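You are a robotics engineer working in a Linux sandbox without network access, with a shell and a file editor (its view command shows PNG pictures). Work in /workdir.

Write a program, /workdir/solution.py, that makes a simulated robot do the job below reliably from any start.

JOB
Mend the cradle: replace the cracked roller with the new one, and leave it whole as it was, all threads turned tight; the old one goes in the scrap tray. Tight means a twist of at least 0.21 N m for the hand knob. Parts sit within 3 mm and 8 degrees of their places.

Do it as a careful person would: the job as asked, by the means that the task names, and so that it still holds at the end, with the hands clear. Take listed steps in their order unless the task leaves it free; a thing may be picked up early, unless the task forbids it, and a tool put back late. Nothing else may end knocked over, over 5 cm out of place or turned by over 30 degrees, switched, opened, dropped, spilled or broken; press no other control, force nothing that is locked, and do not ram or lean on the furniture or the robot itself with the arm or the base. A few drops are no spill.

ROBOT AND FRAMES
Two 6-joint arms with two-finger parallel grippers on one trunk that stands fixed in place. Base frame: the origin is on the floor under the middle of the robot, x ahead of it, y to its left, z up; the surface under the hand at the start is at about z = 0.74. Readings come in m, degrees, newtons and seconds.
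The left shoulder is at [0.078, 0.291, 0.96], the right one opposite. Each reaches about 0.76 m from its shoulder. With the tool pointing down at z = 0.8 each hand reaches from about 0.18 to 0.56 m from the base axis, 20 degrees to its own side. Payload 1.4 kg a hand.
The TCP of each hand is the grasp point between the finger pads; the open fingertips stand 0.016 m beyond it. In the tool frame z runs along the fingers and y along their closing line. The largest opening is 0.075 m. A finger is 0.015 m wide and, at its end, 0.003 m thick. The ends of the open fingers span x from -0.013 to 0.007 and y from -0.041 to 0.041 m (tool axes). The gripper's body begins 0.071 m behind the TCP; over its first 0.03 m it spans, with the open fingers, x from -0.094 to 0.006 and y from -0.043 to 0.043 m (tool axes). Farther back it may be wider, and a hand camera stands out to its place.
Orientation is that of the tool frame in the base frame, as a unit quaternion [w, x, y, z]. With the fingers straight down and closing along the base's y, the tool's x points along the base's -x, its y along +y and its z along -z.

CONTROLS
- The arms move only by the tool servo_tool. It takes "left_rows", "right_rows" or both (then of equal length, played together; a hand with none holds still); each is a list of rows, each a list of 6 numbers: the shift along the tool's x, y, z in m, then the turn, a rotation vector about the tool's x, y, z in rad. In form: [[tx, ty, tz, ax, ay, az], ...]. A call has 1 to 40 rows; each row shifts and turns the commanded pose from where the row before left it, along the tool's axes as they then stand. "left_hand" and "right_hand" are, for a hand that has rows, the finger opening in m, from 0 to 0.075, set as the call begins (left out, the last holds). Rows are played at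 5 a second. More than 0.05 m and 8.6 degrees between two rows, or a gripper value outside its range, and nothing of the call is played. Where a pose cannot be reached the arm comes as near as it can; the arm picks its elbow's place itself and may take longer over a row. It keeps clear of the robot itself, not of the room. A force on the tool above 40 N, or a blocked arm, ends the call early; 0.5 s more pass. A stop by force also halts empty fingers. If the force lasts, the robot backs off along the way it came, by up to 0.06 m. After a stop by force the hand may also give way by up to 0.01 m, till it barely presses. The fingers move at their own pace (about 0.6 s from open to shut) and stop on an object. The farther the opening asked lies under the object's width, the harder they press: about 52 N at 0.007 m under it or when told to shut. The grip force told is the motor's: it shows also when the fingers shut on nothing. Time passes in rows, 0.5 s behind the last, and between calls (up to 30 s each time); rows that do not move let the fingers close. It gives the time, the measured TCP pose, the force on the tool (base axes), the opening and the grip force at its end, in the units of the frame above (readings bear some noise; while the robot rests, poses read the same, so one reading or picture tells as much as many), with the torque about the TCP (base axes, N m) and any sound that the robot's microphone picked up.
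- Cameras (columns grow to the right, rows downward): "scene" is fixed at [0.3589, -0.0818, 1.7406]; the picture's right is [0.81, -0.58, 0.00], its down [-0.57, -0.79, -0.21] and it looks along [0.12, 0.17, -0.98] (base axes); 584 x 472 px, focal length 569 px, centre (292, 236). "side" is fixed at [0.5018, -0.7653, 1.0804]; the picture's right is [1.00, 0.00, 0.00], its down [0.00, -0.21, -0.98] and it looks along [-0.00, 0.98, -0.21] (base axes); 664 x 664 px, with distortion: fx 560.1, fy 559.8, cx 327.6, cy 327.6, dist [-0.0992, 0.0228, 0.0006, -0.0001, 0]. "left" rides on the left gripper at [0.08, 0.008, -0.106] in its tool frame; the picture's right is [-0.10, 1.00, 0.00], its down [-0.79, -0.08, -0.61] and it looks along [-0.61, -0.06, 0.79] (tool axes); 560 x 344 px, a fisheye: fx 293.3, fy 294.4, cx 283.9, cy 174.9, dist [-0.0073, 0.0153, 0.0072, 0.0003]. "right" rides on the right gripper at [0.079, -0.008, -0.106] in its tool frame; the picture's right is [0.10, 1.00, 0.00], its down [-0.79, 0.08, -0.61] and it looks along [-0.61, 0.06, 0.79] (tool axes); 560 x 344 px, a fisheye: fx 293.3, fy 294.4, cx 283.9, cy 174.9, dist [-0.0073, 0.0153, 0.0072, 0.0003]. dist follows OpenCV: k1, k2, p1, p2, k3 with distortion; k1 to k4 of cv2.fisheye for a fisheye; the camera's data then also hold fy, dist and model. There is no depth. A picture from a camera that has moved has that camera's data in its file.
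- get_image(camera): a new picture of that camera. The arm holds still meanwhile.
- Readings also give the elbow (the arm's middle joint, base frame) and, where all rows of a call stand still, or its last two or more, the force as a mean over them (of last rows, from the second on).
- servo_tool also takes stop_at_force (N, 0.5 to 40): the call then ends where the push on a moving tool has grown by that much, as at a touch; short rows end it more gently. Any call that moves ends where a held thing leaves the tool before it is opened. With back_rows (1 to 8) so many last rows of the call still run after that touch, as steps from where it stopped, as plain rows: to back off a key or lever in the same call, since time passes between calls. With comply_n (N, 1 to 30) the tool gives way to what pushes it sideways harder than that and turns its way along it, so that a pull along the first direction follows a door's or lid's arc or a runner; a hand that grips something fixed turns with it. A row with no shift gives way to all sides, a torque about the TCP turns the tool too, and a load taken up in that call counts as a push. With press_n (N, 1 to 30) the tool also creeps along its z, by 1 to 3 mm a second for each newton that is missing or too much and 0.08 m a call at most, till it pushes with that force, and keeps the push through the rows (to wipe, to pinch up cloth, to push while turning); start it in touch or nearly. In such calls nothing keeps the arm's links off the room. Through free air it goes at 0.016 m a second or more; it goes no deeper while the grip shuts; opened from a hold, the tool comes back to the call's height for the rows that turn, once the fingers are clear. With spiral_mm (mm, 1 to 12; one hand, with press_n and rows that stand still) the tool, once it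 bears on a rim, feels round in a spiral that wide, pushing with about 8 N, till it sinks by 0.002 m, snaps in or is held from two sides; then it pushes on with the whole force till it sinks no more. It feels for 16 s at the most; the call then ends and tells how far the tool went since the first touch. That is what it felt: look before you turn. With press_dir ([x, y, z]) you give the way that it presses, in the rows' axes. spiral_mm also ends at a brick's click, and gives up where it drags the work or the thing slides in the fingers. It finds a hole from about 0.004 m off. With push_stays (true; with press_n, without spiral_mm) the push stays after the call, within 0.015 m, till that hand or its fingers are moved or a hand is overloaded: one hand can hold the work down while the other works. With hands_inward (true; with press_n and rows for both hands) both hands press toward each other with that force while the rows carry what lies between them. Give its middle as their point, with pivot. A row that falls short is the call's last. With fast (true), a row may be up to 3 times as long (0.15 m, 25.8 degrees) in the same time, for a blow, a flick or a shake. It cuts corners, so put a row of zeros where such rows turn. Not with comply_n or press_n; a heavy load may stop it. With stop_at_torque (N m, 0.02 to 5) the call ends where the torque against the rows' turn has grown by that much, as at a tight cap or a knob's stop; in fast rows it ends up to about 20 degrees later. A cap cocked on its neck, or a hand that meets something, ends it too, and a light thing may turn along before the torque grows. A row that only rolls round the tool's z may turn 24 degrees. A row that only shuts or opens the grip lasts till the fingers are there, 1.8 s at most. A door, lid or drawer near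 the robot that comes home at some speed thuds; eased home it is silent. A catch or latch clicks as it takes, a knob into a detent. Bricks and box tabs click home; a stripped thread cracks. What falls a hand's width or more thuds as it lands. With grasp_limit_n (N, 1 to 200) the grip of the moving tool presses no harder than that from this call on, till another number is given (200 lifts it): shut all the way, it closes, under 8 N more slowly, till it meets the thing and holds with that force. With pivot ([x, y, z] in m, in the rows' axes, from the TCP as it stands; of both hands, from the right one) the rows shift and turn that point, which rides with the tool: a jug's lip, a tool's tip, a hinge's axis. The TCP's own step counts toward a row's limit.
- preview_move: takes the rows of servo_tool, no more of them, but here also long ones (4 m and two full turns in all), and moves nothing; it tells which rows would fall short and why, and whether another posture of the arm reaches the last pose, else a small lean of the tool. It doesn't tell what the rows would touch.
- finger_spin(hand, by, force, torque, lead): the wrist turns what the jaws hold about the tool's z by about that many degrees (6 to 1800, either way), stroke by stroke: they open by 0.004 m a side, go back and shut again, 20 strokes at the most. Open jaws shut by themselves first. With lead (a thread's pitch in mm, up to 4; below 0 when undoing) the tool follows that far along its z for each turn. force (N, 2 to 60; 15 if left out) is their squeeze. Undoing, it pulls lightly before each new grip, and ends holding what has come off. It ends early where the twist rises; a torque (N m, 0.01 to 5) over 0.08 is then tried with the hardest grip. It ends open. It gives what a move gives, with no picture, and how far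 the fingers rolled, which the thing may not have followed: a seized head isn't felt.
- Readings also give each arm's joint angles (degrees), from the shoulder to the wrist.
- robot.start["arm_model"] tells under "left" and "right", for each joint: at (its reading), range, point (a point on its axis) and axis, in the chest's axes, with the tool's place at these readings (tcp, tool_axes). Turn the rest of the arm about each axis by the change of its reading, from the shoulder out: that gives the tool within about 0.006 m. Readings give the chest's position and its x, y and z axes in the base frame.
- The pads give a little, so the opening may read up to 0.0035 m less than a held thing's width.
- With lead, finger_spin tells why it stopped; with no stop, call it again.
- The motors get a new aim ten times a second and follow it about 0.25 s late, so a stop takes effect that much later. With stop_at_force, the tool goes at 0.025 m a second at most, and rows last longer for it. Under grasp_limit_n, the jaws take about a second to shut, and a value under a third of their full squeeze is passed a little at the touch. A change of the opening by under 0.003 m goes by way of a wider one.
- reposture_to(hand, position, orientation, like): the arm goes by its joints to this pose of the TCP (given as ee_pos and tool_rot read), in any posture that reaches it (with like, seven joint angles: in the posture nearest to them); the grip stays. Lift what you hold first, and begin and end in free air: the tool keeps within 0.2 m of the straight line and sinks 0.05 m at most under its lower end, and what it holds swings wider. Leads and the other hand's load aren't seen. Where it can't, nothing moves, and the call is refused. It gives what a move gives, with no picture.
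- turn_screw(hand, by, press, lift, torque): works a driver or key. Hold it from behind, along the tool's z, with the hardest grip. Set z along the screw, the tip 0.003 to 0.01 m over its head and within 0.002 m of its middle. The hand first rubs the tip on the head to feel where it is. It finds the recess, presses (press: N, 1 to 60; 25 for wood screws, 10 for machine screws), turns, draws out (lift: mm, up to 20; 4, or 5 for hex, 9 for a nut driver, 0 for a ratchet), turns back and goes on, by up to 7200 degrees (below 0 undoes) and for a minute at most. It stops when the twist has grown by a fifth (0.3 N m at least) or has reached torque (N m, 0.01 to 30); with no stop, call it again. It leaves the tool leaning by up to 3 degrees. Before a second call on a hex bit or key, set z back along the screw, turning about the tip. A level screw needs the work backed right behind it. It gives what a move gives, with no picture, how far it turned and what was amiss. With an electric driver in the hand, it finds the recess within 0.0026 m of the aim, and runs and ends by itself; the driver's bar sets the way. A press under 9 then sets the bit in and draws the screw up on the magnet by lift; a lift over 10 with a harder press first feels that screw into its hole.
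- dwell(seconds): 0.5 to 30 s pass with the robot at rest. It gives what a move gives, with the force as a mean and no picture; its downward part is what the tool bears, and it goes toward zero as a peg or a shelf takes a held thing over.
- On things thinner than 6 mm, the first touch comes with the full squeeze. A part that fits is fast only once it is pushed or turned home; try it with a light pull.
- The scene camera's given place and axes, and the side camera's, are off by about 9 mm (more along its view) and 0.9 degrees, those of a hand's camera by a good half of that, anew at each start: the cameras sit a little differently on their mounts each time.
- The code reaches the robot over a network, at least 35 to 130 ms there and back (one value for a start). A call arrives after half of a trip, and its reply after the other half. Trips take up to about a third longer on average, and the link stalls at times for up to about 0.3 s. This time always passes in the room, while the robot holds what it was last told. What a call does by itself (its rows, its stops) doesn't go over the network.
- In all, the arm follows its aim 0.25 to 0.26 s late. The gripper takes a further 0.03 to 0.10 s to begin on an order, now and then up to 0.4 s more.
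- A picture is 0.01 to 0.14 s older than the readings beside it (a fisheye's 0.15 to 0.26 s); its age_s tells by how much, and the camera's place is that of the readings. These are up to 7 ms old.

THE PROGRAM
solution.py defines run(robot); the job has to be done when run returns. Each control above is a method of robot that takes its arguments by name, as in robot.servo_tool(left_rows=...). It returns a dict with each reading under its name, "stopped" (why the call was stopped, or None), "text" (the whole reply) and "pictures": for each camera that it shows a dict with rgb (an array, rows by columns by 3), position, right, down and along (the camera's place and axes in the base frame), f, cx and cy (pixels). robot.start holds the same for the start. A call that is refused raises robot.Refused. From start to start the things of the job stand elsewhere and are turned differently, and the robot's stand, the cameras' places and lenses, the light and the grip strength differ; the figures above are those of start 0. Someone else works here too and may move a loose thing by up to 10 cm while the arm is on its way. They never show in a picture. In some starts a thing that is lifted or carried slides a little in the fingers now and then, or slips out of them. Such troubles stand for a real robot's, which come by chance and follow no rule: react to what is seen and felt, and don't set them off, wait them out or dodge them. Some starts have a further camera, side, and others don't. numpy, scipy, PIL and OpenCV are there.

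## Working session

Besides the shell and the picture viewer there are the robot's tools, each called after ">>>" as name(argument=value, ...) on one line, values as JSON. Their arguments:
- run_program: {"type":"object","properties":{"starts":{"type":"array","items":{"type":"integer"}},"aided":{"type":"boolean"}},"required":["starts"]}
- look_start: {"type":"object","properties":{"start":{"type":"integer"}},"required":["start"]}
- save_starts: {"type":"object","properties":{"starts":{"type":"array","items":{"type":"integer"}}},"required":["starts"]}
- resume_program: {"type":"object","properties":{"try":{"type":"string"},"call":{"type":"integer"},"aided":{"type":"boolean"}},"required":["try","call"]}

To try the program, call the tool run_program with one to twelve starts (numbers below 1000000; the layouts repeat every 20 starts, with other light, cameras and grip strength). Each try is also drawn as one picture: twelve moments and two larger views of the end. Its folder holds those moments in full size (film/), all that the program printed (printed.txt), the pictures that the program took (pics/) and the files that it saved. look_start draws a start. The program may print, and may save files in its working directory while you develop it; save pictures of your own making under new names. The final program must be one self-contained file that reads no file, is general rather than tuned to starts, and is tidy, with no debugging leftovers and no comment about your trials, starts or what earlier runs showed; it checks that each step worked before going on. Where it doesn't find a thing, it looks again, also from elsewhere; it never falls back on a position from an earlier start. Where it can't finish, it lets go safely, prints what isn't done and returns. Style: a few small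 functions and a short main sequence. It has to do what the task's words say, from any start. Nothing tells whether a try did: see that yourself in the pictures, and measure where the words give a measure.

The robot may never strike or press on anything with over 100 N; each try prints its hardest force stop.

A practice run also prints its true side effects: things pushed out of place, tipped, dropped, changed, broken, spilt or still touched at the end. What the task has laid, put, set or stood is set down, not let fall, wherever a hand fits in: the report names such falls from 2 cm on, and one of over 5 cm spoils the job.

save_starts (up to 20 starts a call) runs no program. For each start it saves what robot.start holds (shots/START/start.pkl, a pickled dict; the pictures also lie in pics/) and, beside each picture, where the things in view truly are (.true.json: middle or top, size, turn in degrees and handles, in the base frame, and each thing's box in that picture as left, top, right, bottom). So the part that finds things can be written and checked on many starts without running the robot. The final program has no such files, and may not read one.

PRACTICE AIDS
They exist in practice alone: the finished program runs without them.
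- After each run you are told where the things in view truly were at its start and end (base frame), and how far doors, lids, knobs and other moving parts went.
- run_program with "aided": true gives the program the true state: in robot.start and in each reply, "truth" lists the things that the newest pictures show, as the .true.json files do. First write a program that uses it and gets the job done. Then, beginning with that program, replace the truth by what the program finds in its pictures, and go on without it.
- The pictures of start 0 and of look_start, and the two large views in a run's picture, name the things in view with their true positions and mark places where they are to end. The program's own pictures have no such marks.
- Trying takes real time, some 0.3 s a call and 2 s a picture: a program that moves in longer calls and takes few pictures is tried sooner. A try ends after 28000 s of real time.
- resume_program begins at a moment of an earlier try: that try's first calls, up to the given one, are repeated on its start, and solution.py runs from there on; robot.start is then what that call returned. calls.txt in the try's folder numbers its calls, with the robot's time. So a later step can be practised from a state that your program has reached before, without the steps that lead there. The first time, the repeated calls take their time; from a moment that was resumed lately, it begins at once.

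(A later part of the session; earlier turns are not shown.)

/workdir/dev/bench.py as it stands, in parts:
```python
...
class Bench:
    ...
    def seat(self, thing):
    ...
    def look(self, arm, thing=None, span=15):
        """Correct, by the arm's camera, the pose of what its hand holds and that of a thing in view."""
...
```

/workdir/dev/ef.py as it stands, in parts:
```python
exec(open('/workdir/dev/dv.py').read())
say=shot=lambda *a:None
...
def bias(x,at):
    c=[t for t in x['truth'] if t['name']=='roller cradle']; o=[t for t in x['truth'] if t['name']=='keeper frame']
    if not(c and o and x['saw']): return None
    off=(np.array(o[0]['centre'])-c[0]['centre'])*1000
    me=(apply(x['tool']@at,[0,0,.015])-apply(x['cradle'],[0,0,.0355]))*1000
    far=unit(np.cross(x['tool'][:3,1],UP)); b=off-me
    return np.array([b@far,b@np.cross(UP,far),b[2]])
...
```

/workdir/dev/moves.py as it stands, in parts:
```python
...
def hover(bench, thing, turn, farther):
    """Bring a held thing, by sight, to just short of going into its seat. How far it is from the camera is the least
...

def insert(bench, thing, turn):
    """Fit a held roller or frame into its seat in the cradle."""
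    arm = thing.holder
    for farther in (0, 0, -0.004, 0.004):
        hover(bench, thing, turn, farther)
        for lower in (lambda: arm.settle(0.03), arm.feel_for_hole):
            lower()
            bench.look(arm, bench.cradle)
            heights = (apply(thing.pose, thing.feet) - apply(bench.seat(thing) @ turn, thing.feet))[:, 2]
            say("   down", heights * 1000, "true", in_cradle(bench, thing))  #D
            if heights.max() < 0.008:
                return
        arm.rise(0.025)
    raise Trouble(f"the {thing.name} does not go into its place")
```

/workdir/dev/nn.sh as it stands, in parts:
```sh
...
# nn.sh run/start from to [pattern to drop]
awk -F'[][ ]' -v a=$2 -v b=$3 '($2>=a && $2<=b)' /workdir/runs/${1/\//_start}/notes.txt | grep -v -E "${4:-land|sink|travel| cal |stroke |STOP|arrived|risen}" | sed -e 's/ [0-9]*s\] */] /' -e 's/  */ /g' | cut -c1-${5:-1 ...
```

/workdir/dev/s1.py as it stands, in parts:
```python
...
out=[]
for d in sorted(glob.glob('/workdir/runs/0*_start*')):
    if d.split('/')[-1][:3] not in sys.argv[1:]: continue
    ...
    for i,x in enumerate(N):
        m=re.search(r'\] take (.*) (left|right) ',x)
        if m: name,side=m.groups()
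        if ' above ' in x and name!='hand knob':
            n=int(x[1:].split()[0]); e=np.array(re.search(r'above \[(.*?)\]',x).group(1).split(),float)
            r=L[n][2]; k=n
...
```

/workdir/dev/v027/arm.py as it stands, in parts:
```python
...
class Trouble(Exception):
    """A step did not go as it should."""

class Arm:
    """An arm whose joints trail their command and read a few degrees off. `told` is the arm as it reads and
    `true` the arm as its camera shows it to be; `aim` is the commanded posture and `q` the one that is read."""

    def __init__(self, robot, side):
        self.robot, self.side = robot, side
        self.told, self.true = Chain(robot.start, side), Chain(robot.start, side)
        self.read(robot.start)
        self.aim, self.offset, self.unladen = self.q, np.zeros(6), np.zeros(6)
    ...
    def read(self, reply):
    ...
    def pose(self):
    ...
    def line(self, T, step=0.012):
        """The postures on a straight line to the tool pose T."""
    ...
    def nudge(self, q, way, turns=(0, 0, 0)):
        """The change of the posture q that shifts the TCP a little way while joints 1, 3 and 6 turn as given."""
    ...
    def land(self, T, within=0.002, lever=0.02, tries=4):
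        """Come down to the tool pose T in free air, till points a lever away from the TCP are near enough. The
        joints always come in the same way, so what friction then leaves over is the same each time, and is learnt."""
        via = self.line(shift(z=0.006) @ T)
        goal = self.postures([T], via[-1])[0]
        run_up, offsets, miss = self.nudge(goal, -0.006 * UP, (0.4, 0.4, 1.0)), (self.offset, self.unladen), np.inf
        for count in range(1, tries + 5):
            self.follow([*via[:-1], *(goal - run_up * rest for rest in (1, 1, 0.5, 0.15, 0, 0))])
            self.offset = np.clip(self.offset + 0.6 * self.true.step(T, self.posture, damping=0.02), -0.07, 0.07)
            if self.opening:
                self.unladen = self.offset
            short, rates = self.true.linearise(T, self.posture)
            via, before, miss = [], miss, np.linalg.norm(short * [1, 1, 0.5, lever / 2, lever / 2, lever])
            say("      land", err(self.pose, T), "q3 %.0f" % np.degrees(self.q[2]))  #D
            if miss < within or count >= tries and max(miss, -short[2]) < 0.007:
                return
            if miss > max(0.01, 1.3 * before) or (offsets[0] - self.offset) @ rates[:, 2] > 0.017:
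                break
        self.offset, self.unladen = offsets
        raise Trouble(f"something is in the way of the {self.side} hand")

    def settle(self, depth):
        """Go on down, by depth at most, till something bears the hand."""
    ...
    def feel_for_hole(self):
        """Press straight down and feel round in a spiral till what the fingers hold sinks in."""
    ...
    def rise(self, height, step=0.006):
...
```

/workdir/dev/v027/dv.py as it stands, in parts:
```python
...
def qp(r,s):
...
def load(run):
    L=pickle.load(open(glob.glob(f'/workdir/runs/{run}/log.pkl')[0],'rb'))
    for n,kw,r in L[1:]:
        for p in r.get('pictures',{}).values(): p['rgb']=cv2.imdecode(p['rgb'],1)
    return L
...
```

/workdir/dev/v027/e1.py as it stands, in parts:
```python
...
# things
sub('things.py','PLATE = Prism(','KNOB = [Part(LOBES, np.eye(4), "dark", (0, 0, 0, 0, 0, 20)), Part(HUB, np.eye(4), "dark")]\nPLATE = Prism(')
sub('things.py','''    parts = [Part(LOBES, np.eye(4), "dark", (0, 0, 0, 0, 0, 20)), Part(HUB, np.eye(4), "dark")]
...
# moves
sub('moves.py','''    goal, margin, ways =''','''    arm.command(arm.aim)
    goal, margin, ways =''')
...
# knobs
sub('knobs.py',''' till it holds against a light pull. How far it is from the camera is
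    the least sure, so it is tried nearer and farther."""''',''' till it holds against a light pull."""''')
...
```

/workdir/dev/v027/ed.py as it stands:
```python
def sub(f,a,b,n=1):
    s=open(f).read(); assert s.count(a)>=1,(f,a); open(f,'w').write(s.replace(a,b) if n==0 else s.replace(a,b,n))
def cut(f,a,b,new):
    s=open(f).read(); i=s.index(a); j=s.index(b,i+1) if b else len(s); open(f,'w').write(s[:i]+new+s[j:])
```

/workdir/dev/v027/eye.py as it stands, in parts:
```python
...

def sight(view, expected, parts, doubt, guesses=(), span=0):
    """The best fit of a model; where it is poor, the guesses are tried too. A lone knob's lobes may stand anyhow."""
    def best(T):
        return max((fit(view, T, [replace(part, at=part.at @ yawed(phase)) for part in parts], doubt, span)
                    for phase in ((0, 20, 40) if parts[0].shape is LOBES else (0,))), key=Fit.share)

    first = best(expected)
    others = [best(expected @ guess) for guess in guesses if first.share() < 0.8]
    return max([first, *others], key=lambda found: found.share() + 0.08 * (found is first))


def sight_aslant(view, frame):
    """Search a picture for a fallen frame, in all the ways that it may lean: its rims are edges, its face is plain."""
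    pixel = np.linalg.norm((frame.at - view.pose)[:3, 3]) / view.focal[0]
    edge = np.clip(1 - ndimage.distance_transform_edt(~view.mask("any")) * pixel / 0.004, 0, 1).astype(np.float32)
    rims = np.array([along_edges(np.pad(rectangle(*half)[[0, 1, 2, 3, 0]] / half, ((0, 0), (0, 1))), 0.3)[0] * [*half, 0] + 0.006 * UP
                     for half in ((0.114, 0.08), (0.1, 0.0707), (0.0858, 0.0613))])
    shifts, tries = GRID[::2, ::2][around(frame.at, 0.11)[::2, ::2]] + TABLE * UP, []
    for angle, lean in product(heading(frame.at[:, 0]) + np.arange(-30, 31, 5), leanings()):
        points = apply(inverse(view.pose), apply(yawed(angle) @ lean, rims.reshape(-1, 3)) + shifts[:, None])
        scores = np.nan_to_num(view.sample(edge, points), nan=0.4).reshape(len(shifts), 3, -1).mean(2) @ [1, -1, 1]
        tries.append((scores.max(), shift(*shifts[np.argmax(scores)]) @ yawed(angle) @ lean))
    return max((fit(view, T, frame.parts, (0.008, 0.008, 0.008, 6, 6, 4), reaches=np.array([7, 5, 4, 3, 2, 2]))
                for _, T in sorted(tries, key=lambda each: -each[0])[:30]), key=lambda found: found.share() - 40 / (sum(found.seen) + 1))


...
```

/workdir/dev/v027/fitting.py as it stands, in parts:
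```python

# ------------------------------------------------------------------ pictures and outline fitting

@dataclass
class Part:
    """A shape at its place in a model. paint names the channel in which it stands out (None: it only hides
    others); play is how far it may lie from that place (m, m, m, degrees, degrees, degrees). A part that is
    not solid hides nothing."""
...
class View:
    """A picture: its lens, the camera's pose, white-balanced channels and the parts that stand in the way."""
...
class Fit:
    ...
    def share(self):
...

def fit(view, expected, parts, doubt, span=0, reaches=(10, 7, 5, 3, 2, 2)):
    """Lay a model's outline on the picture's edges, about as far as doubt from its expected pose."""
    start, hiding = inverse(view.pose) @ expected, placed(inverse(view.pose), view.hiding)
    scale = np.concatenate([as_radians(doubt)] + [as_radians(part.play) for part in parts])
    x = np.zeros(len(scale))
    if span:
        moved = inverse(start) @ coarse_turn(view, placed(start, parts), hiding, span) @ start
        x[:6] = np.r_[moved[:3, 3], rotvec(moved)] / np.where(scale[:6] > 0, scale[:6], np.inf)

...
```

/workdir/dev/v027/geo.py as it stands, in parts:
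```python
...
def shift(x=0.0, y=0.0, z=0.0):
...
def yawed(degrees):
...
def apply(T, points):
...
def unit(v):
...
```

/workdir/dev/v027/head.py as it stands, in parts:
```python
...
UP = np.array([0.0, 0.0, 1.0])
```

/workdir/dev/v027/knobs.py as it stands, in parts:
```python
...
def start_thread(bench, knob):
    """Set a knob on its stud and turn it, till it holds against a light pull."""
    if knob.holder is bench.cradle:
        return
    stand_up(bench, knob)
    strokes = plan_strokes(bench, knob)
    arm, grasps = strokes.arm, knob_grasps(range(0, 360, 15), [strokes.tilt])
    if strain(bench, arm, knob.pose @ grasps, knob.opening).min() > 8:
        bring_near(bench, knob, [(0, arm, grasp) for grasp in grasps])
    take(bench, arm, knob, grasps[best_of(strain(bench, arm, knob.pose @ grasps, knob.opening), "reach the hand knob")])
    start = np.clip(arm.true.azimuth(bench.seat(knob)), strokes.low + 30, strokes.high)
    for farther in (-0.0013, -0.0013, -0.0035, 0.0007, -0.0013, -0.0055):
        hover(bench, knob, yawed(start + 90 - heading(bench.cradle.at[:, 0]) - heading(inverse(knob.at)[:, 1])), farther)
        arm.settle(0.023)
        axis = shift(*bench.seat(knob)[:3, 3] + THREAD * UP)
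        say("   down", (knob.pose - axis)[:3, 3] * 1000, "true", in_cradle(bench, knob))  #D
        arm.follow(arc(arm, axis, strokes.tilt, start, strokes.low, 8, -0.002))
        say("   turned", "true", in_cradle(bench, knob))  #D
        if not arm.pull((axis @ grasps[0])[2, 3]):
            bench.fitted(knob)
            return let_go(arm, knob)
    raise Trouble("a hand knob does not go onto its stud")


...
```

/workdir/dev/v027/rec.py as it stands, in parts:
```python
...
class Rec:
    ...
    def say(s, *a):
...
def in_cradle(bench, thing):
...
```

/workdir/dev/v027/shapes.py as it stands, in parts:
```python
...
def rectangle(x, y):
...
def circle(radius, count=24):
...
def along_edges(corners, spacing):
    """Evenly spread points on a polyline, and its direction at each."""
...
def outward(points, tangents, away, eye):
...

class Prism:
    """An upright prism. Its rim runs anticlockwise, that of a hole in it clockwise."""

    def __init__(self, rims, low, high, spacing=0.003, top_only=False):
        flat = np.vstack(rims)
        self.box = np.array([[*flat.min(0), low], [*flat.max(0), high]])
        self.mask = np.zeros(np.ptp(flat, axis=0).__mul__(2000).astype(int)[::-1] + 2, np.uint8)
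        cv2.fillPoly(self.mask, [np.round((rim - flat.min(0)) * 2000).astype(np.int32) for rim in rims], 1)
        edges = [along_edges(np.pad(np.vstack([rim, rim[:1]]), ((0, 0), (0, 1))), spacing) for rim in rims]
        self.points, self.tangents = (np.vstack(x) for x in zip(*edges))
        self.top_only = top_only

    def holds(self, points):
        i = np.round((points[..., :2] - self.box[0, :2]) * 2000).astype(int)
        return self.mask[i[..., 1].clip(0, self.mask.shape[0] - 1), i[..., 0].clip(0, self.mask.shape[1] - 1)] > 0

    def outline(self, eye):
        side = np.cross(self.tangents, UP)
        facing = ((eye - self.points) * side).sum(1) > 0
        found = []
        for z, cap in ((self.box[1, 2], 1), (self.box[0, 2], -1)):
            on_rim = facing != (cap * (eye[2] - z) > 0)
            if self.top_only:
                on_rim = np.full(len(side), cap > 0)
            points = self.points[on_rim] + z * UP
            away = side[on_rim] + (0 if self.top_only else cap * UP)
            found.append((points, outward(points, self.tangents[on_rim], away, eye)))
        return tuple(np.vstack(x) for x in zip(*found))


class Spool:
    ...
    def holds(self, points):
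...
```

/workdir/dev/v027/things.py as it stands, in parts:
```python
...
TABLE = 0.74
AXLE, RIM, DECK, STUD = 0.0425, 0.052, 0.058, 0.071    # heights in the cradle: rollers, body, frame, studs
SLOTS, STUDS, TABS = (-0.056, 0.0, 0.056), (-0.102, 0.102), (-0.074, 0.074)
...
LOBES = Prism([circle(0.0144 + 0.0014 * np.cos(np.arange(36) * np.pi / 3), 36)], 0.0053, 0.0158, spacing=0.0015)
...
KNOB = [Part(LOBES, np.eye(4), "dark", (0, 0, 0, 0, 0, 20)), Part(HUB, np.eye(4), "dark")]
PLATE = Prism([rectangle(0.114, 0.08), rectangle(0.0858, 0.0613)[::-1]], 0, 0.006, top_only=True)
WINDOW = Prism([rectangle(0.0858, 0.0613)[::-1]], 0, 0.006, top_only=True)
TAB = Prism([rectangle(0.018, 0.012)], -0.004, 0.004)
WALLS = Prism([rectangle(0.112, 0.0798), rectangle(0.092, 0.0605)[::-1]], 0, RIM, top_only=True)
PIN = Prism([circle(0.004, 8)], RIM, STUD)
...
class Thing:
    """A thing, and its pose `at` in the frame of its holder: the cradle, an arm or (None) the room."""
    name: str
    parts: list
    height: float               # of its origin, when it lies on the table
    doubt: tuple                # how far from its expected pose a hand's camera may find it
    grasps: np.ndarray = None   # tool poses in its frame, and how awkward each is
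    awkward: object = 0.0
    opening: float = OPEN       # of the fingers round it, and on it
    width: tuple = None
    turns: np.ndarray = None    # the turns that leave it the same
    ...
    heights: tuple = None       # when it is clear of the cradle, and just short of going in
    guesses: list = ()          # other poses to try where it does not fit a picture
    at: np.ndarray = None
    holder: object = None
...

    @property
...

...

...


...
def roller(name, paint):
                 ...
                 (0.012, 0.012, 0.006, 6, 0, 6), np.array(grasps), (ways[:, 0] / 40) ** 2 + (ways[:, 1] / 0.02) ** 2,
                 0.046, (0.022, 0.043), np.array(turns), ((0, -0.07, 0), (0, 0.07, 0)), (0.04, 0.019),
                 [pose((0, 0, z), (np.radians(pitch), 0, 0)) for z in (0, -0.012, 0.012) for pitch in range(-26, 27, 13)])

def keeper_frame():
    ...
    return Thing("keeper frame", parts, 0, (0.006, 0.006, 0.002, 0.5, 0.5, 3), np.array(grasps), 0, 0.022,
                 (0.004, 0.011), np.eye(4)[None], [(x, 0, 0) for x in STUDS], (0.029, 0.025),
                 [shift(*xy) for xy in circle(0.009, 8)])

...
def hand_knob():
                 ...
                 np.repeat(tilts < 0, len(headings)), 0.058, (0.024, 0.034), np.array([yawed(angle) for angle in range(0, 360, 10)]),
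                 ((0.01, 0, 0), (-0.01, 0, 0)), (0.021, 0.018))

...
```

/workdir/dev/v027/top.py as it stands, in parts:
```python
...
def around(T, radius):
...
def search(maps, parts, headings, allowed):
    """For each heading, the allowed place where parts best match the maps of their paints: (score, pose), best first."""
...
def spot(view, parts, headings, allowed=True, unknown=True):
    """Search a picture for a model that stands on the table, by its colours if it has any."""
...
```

View /workdir/v/a.png

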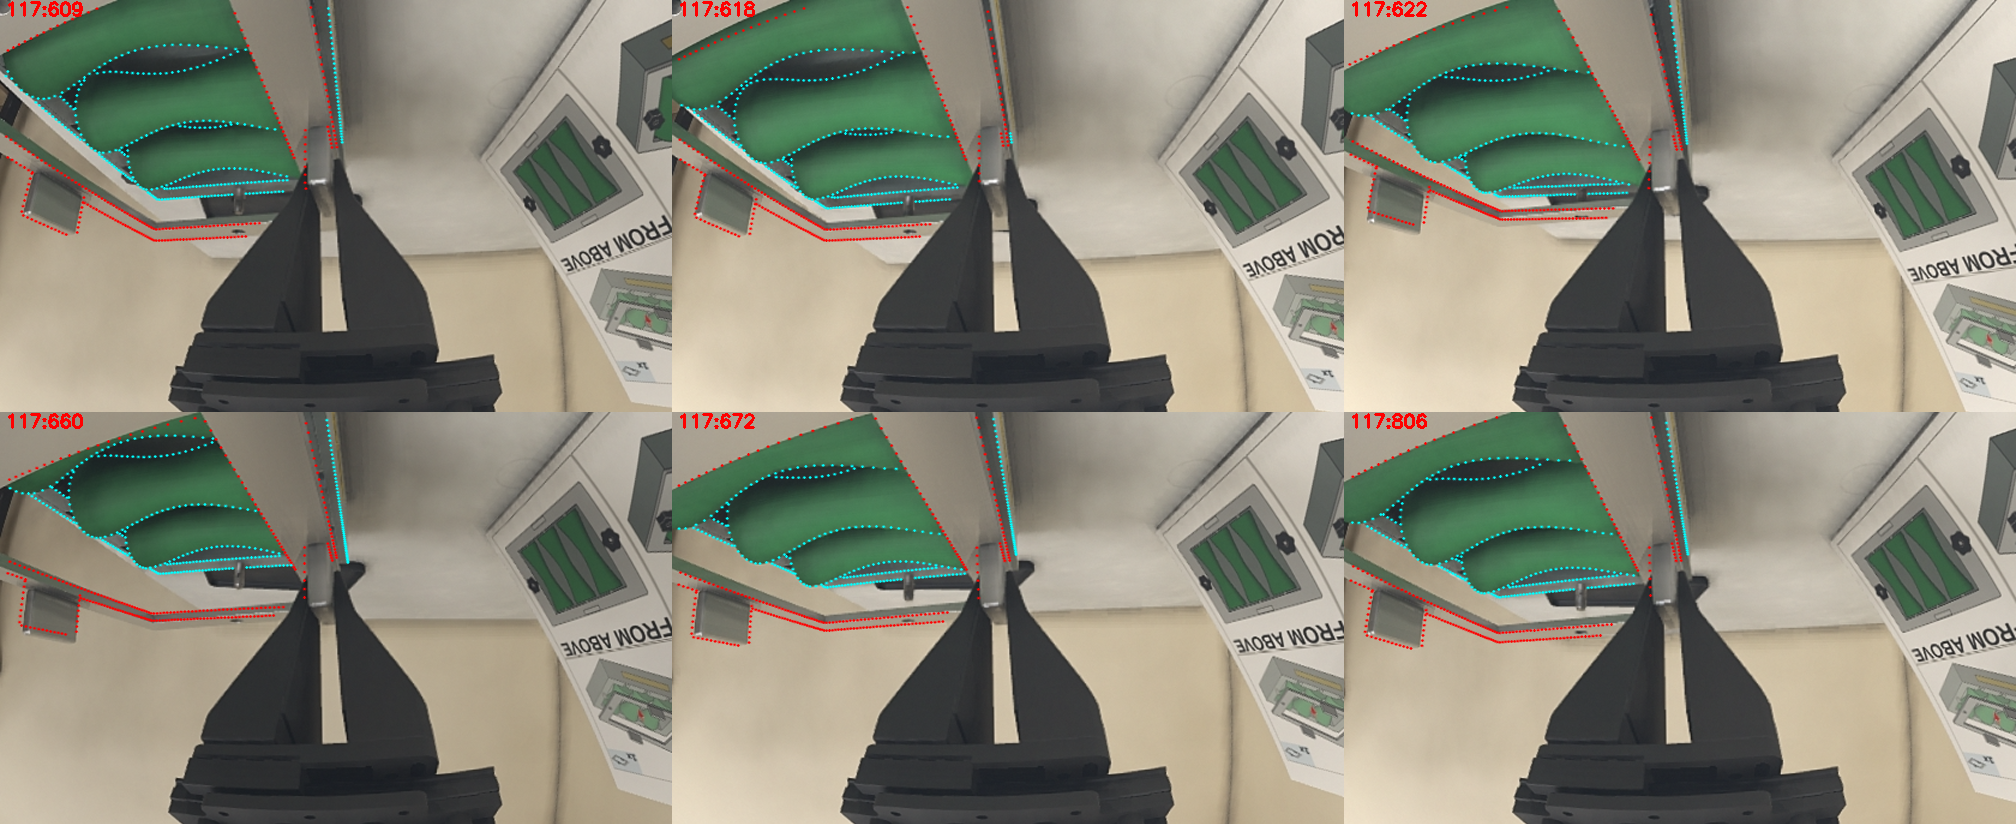

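```bash
cd /workdir/dev; cat > s2.py <<'E'
exec(open('/workdir/dev/dv.py').read())
import re
out=[]
for d in sorted(glob.glob('/workdir/runs/0*_start*')):
    if d.split('/')[-1][:3] not in sys.argv[1:] or not glob.glob(d+'/log.pkl'): continue
    N=open(d+'/notes.txt').read().split('\n')
    L=pickle.load(open(d+'/log.pkl','rb')); name=None
    for i,x in enumerate(N):
        m=re.search(r'\] take (.*) (left|right) ',x)
        if m: name,side=m.groups(); k=0
        if ' above ' in x and name=='hand knob':
            n=int(x[1:].split()[0]); e=np.array(re.search(r'above \[(.*?)\]',x).group(1).split(),float)
            r=L[n][2]; tr=r['truth']; T=qp(r,side); k+=1
            c=[t for t in tr if t['name']=='roller cradle']; o=[t for t in tr if t['name']==name]
            if not c or not o: continue
            o=max(o,key=lambda t:t['centre'][2]); c=c[0]
            off=min((np.array(o['centre'])-apply(shift(*c['centre'])@yawed(c['yaw']),[s,0,.031]) for s in STUDS),key=np.linalg.norm)*1000
            far=unit(np.cross(T[:3,1],UP)); lat=np.cross(UP,far); z=[]
            for y in N[i+1:]:
                if ' above ' in y or 'STEP' in y: break
                if ' down ' in y or ' turned ' in y: z.append(float(re.search(r'true \[(.*?)\]',y).group(1).split()[2]))
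            bias=off-e[:3]
            out.append((d.split('/')[-1].replace('_start','/'),n,k,np.degrees(np.arccos(-T[2,2])),bias@far,bias@lat,bias[2],off@far,off@lat,o['tilt'],z))
B=np.array([o[4:7] for o in out if o[2]==1]); print(len(B),'median',np.median(B,0),'sd',B.std(0))
for o in out:
    if o[2]>1 or not o[-1] or o[-1][-1]>9: print(o[0],o[1],'#%d tilt %.0f bias %.1f %.1f %.1f off %.1f %.1f t%d'%o[2:10],o[10])
print('first-try successes: off',np.array([o[7:9] for o in out if o[2]==1 and o[-1] and o[-1][-1]<=9]).T.round(1))
E
python s2.py 021 023 028; for x in "114 505 530" "114 595 612" "115 405 425" "115 510 560"; do set -- $x; echo "-- $x"; ./nn.sh 028/$1 $2 $3 "land|travel|sync|find (cradle|scrap|cracked|new)|arrived|risen|short" 130; done
```

```text
57 median [ 0.82 -0.05 -0.49] sd [1.12 0.74 0.98]
021/15 557 #1 tilt 1 bias 2.7 -0.5 -3.0 off 2.4 -1.9 t3 [13.0, 13.0]
021/15 589 #2 tilt 1 bias 4.8 -0.1 -1.9 off 5.1 -1.0 t3 [13.0, 13.0]
021/15 620 #3 tilt 1 bias 0.6 -0.4 -3.2 off 1.0 -0.1 t4 [7.0, 7.0]
021/18 649 #1 tilt 10 bias 2.4 0.4 -0.7 off 2.7 0.8 t0 [13.0, 13.0]
021/18 678 #2 tilt 10 bias 4.8 1.2 -1.1 off 4.9 0.4 t0 [13.0, 13.0]
021/18 709 #3 tilt 10 bias -0.4 0.7 -0.7 off -0.5 0.9 t1 [7.0, 7.0]
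021/18 756 #1 tilt 12 bias 1.5 -0.2 -1.4 off 2.9 0.7 t1 [13.0, 13.0]
021/18 784 #2 tilt 12 bias 3.7 0.7 -1.1 off 3.8 0.2 t1 [13.0, 13.0]
021/18 817 #3 tilt 12 bias -0.5 0.7 -1.9 off -0.2 1.3 t1 [7.0, 7.0]
021/8 694 #2 tilt 37 bias 5.0 -1.1 -0.6 off 5.3 -0.8 t0 [13.0, 9.0]
021/9 780 #1 tilt 41 bias 0.6 -0.1 0.5 off 0.3 -1.6 t2 [13.0, 13.0]
021/9 822 #2 tilt 40 bias 3.0 -0.0 0.4 off 2.2 -0.4 t1 [13.0, 13.0]
021/9 861 #3 tilt 41 bias -1.2 -0.3 -0.6 off -0.3 1.2 t1 [13.0, 13.0]
021/9 896 #4 tilt 41 bias 0.1 0.0 0.2 off 0.6 0.7 t1 [7.0, 7.0]
023/20 816 #1 tilt 3 bias 2.2 -0.1 -1.4 off 0.5 -0.8 t2 [13.0, 13.0]
023/38 646 #1 tilt 10 bias 1.4 0.8 -1.7 off -2.7 1.2 t0 [13.0, 13.0]
023/38 678 #2 tilt 9 bias 1.2 1.3 -1.1 off -2.7 1.2 t0 [7.0, 7.0]
023/43 910 #1 tilt 39 bias 2.4 -0.0 -0.9 off -0.4 0.3 t1 [13.0, 13.0]
023/43 941 #2 tilt 39 bias 2.6 -0.3 -1.4 off 0.9 -0.1 t1 [12.0, 7.0]
028/118 608 #1 tilt 12 bias 3.6 0.5 -4.2 off 2.9 0.7 t5 [13.0, 13.0]
028/118 642 #2 tilt 12 bias 3.6 0.4 -5.3 off 1.9 -1.0 t5 [13.0, 13.0]
028/118 673 #3 tilt 13 bias 3.7 0.1 -4.6 off 0.6 0.8 t5 [13.0, 13.0]
028/118 704 #4 tilt 12 bias 3.6 0.5 -3.9 off 4.2 1.2 t5 [13.0, 13.0]
028/118 737 #5 tilt 12 bias 3.2 0.3 -5.2 off 1.5 0.3 t5 [13.0, 13.0]
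028/118 767 #6 tilt 12 bias 3.0 0.1 -4.3 off -2.1 -0.0 t5 [8.0, 7.0]
first-try successes: off [[ 1.1  0.9  1.2  1.4  1.7  3.5  0.3  2.7  0.6 -0.1  1.4  3.2  0.5  1.3  2.1  1.  -2.5 -1.1 -0.5 -1.   1.  -2.1 -1.  -0.5 -1.5 -1.1 -0.2 -0.2 -2.3 -0.2 -1.6  0.5 -0.6 -0.5 -1.7  1.4  0.4 -0.5 -3.  -0.5  0.4 -1.3  0.2
  -1.5 -0.6 -3.3 -1.5 -1.2  0.8]
 [-0.3 -0.3  0.3 -1.1  1.1 -0.2  0.7  0.8 -0.4  0.6 -1.   0.5 -0.  -1.7 -1.2 -1.1 -0.4  0.8 -0.1  0.6  0.2 -0.1 -1.5  2.  -0.1 -0.3 -0.1  1.  -1.5 -0.4  0.8 -0.2 -1.1 -0.6 -0.7 -1.   1.1 -0.2  0.6  1.9 -0.6 -1.7 -0.2
  -1.2  0.4  1.1  0.9  0.5  0.2]]
-- 114 505 530
[507] hand keeper frame 0.85 261 [ 0.2 -0.06 0.36 -0.14 -0.06 0.11]
[507] look cradle 0.98 344 [-0.77 0.96 0.24 0.09 0.1 -0.02]
[512] hand keeper frame 0.78 262 [-5.89 0.07 0.76 -0.21 0.21 -0.21]
[512] look cradle 0.98 338 [-0.2 -0.07 -0.11 -0.03 0.03 -0.02]
[514] above [-0.08 -0.03 24.71 0.06 0.06 0.03] true [ 4.2 -0.7 25. ] yaw 0 tilt 1
[522] sink [4.76 1.98 1.97 1.25 2.59 3.57 2.79 3.97]
[525] TROUBLE the fingers are not on the keeper frame
[525] STEP put_back
[530] pull 8.6
-- 114 595 612
[598] hand keeper frame 0.59 270 [ 1.12 0.7 1.63 0.71 -2.11 -0.16]
[598] look cradle 0.99 348 [-0.03 0.32 0.25 0.02 -0.02 0. ]
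[599] above [ 0.87 -0.3 25.48 -0.02 -0.09 0.05] true [-3. -0.9 28. ] yaw 0 tilt 2
[607] sink [4.87 1.83 3.23 2.29 2.94 2.67 3.94 4.75]
[609] TROUBLE the fingers are not on the keeper frame
[609] STEP put_back
-- 115 405 425
[405] laid hand knob dz -2.7 | truth-me [3. 3.] yaw 67 foot 0.740 tilt 0
[408] look hand knob 1.00 71 [ 0.03 1.89 -0.8 0. 0. 0. ]
[408] STEP clear_away
[408] plan put the keeper frame aside 4.1
[408] take keeper frame left [ 3.17 74. 29.91] tool z [ 0.14 -0.24 -0.96] | truth-me [1. 3.] yaw 0 foot 0.792 tilt 0
[413] look cradle 0.77 301 [ 2.37 -2.29 1.19 0.2 -0.24 0.3 ]
[416] look cradle 0.72 278 [ 0.03 0.63 0.34 -0.07 0.04 0.14]
[420] width 0.0077 | truth-me [-0. 6.] yaw -0 foot 0.792 tilt 0
[422] STOP stopped in row 2 (left hand): the held thing left the tool; the commanded pose is now the measured one
[423] TROUBLE the left arm stopped in row 2 (left hand): the held thing left the tool; the commanded pose is now the measured one
[423] STEP clear_away
-- 115 510 560
[518] look new roller 0.98 93 [-0.19 -0.32 4.61 0.4 -0.85 -0.16]
[522] look new roller 0.97 100 [-0.09 -0.17 0.15 -0.06 0.13 -0.06]
[524] width 0.0306 | truth-me [-2. 3.] yaw 0 foot 0.741 tilt 1
[527] STOP stopped in row 9 (right hand): the held thing left the tool; the commanded pose is now the measured one
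[528] TROUBLE the right arm stopped in row 9 (right hand): the held thing left the tool; the commanded pose is now the measured on
[528] STEP put_back
[536] find keeper frame 0.03 1.14 z -0 | truth-me [ 3. -1.] yaw -0 foot 0.740 tilt 0
[536] find hand knob 0.03 1.98 z -0 | truth-me [-3. 4.] yaw 22 foot 0.740 tilt 0
[536] find hand knob 0.03 1.96 z 0 | truth-me [-0. 2.] yaw 68 foot 0.740 tilt 0
[536] plan carry the new roller to its place 1.1
[536] take new roller right [-0. 3.04 5.47] tool z [ 0.22 0.13 -0.97] | truth-me [-2. 3.] yaw 1 foot 0.734 tilt 13
[541] look new roller 1.00 85 [ 0.1 0.02 3.72 1.24 -2.04 -0.08]
[545] look new roller 0.97 100 [ 0.1 -0.52 0.29 0.01 -0.01 -0.03]
[549] width 0.031 | truth-me [-1. 2.] yaw -0 foot 0.734 tilt 14
[554] hand new roller 0.95 57 [ 0.07 0.26 -0.12 0.5 0.8 0.77]
[554] lifted | truth-me [-3. 3.] yaw 1 foot 0.766 tilt 14
[554] plan put the new roller there 0.5
[556] STOP stopped in row 13 (right hand): the held thing left the tool; the commanded pose is now the measured one
[557] TROUBLE the right arm stopped in row 13 (right hand): the held thing left the tool; the commanded pose is now the measured o
[557] STEP put_back
```

```bash
cd /workdir/dev; python - <<'E'
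from ed import *
cut('shapes.py','class Prism:','    def holds(','''class Prism:
    """An upright prism. Its rim runs anticlockwise, that of a hole in it clockwise. Its outline may take in the
    whole rim of its top, and leave out that of its foot."""

    def __init__(self, rims, low, high, spacing=0.003, whole_top=False, foot=True):
        flat = np.vstack(rims)
        self.box = np.array([[*flat.min(0), low], [*flat.max(0), high]])
        self.mask = np.zeros((2000 * np.ptp(flat, axis=0)).astype(int)[::-1] + 2, np.uint8)
        cv2.fillPoly(self.mask, [np.round((rim - flat.min(0)) * 2000).astype(np.int32) for rim in rims], 1)
        edges = [along_edges(np.pad(np.vstack([rim, rim[:1]]), ((0, 0), (0, 1))), spacing) for rim in rims]
        self.points, self.tangents = (np.vstack(x) for x in zip(*edges))
        self.caps = [(high, 1, whole_top)] + [(low, -1, False)] * foot

''')
cut('shapes.py','        for z, cap in ((self.box[1, 2], 1)','        return tuple(np.vstack(x) for x in zip(*found))','''        for z, cap, whole in self.caps:
            on_rim = whole | (facing != (cap * (eye[2] - z) > 0))
            points, away = self.points[on_rim] + z * UP, side[on_rim] + (0 if whole else cap * UP)
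            found.append((points, outward(points, self.tangents[on_rim], away, eye)))
''')
cut('things.py','PLATE = Prism','TAB = ','''PLATE = Prism([rectangle(0.114, 0.08), rectangle(0.0858, 0.0613)[::-1], *(circle(0.0046)[::-1] + [x, 0] for x in STUDS)],
              0, 0.006, whole_top=True)
WINDOW = Prism([rectangle(0.0858, 0.0613)[::-1]], 0, 0.006, whole_top=True, foot=False)
''')
sub('things.py',"0, RIM, top_only=True)","0, RIM, whole_top=True, foot=False)")
sub('things.py',"""    guesses: list = ()  ""","""    aims: tuple = None          # how much farther from the hand's camera it is aimed at its seat, try by try
    guesses: list = ()  """)
sub('things.py',"""(0.04, 0.019),
                 [pose(""","""(0.04, 0.019),
                 (-0.001, -0.0025, 0.0005, -0.001), [pose(""")
sub('things.py',"""(0.029, 0.025),
                 [shift""","""(0.029, 0.025),
                 (0, -0.001, 0.0015, -0.003), [shift""")
sub('things.py',"(0.021, 0.018))","(0.021, 0.018), (-0.0013, -0.003, -0.0013, -0.005, 0.0007, -0.003))")
sub('knobs.py',"for farther in (-0.0013, -0.0013, -0.0035, 0.0007, -0.0013, -0.0055):","for farther in knob.aims:")
cut('eye.py','def sight(view','def sight_aslant','''def sight(view, expected, parts, doubt, guesses=(), span=0):
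    """The best fit of a model; where it is poor, the guesses are tried too. A lone knob's lobes may stand anyhow."""
    def best(T, *searches):
        return max((fit(view, T, [replace(part, at=part.at @ yawed(phase)) for part in parts], doubt, span, reaches)
                    for phase in ((0, 20, 40) if parts[0].shape is LOBES else (0,)) for reaches in searches), key=Fit.share)

    first = best(expected, WIDE) if span else best(expected, NARROW, WIDE)
    others = [best(expected @ guess, WIDE) for guess in guesses if first.share() < 0.8]
    return max([first, *others], key=lambda found: found.share() + 0.08 * (found is first))


''')
sub('fitting.py',"def fit(view, expected, parts, doubt, span=0, reaches=(10, 7, 5, 3, 2, 2)):","def fit(view, expected, parts, doubt, span=0, reaches=WIDE):")
sub('fitting.py',"""outline fitting

@dataclass""","""outline fitting

WIDE, NARROW = (10, 7, 5, 3, 2, 2), (4, 3, 2, 2)    # how many pixels off an edge is looked for, round by round


@dataclass""")
sub('arm.py','''class Arm:''','''class Blocked(Trouble):
    """A hand did not get to where it should."""


class Arm:''')
sub('arm.py','raise Trouble(f"something is in the way of the','raise Blocked(f"something is in the way of the')
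sub('arm.py','''        via = self.line(shift(z=0.006) @ T)
''','''        lift = 0.006 * unit(UP - T[2, 1] * T[:3, 1] * (self.opening > 0))    # open fingers keep to their planes
        via = self.line(shift(*lift) @ T)
''')
sub('arm.py',"self.nudge(goal, -0.006 * UP, (0.4, 0.4, 1.0))","self.nudge(goal, -lift, (0.4, 0.4, 1.0))")
cut('moves.py','def insert(',None,'''def sinks_in(bench, thing, turn):
    """Lower a thing that hovers over its seat, feeling for the way in if need be; tells whether it went in."""
    arm = thing.holder
    for feel in (False, True):
        if feel:
            arm.feel_for_hole()
        arm.settle(0.03)
        bench.look(arm, bench.cradle)
        heights = (apply(thing.pose, thing.feet) - apply(bench.seat(thing) @ turn, thing.feet))[:, 2]
        say("   down", heights * 1000, "true", in_cradle(bench, thing))  #D
        if heights.max() < 0.008:
            return True
    return False


def insert(bench, thing, turn):
    """Fit a held roller or frame into its seat in the cradle."""
    for farther in thing.aims:
        with suppress(Blocked):
            hover(bench, thing, turn, farther)
            if sinks_in(bench, thing, turn):
                return
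        thing.holder.rise(0.025)
    raise Trouble(f"the {thing.name} does not go into its place")
''')
E
./mk.sh; cat > ef4.py <<'E'
# scene and hand fits of the frame on the table: old model against new
exec(open('/workdir/dev/dv.py').read())
new=keeper_frame().parts; old=[Part(Prism([rectangle(0.114, 0.08), rectangle(0.0858, 0.0613)[::-1]],0,.006,whole_top=True,foot=False),np.eye(4),'any')]+new[1:]
for d in sorted(glob.glob('/workdir/runs/02[78]_start*')):
    L=pickle.load(open(d+'/log.pkl','rb')); row=[]
    for n,(nm,kw,r) in enumerate(L):
        p=r.get('pictures',{}).get('scene') if n else None
        if p is None: continue
        t=[t for t in r['truth'] if t['name']=='keeper frame']
        if not t or t[0]['foot_top_z'][0]>.745 or t[0]['tilt']>2: continue
        v=View({**p,'rgb':cv2.imdecode(p['rgb'],1)}); T=shift(*t[0]['centre'][:2],TABLE)@yawed(t[0]['yaw']); o=[]
        for m in(old,new):
            s,P=spot(v,m,t[0]['yaw']+np.arange(-6,7,6),around(T,.035))[0]; f=fit(v,P,m,(0.006, 0.006, 0, 0, 0, 4), reaches=(6, 4, 3, 2, 2)); o.append('%.2f+%.2f'%(s,f.share()))
        row.append('>'.join(o))
        if len(row)>1: break
    if row: print(d[-12:],*row)
E
python ef4.py
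```

```text
027_start215 0.07+0.43>0.07+0.28 0.07+0.42>0.07+0.29
028_start106 0.29+0.65>0.29+0.76 0.19+0.46>0.17+0.52
028_start109 0.03+0.05>0.03+0.10 0.03+0.05>0.02+0.07
028_start112 0.35+0.71>0.36+0.82
028_start114 0.42+0.91>0.43+0.89 0.48+0.92>0.49+0.92
028_start115 0.25+0.91>0.25+0.93 0.25+0.91>0.26+0.93
028_start117 0.33+0.78>0.34+0.84
```

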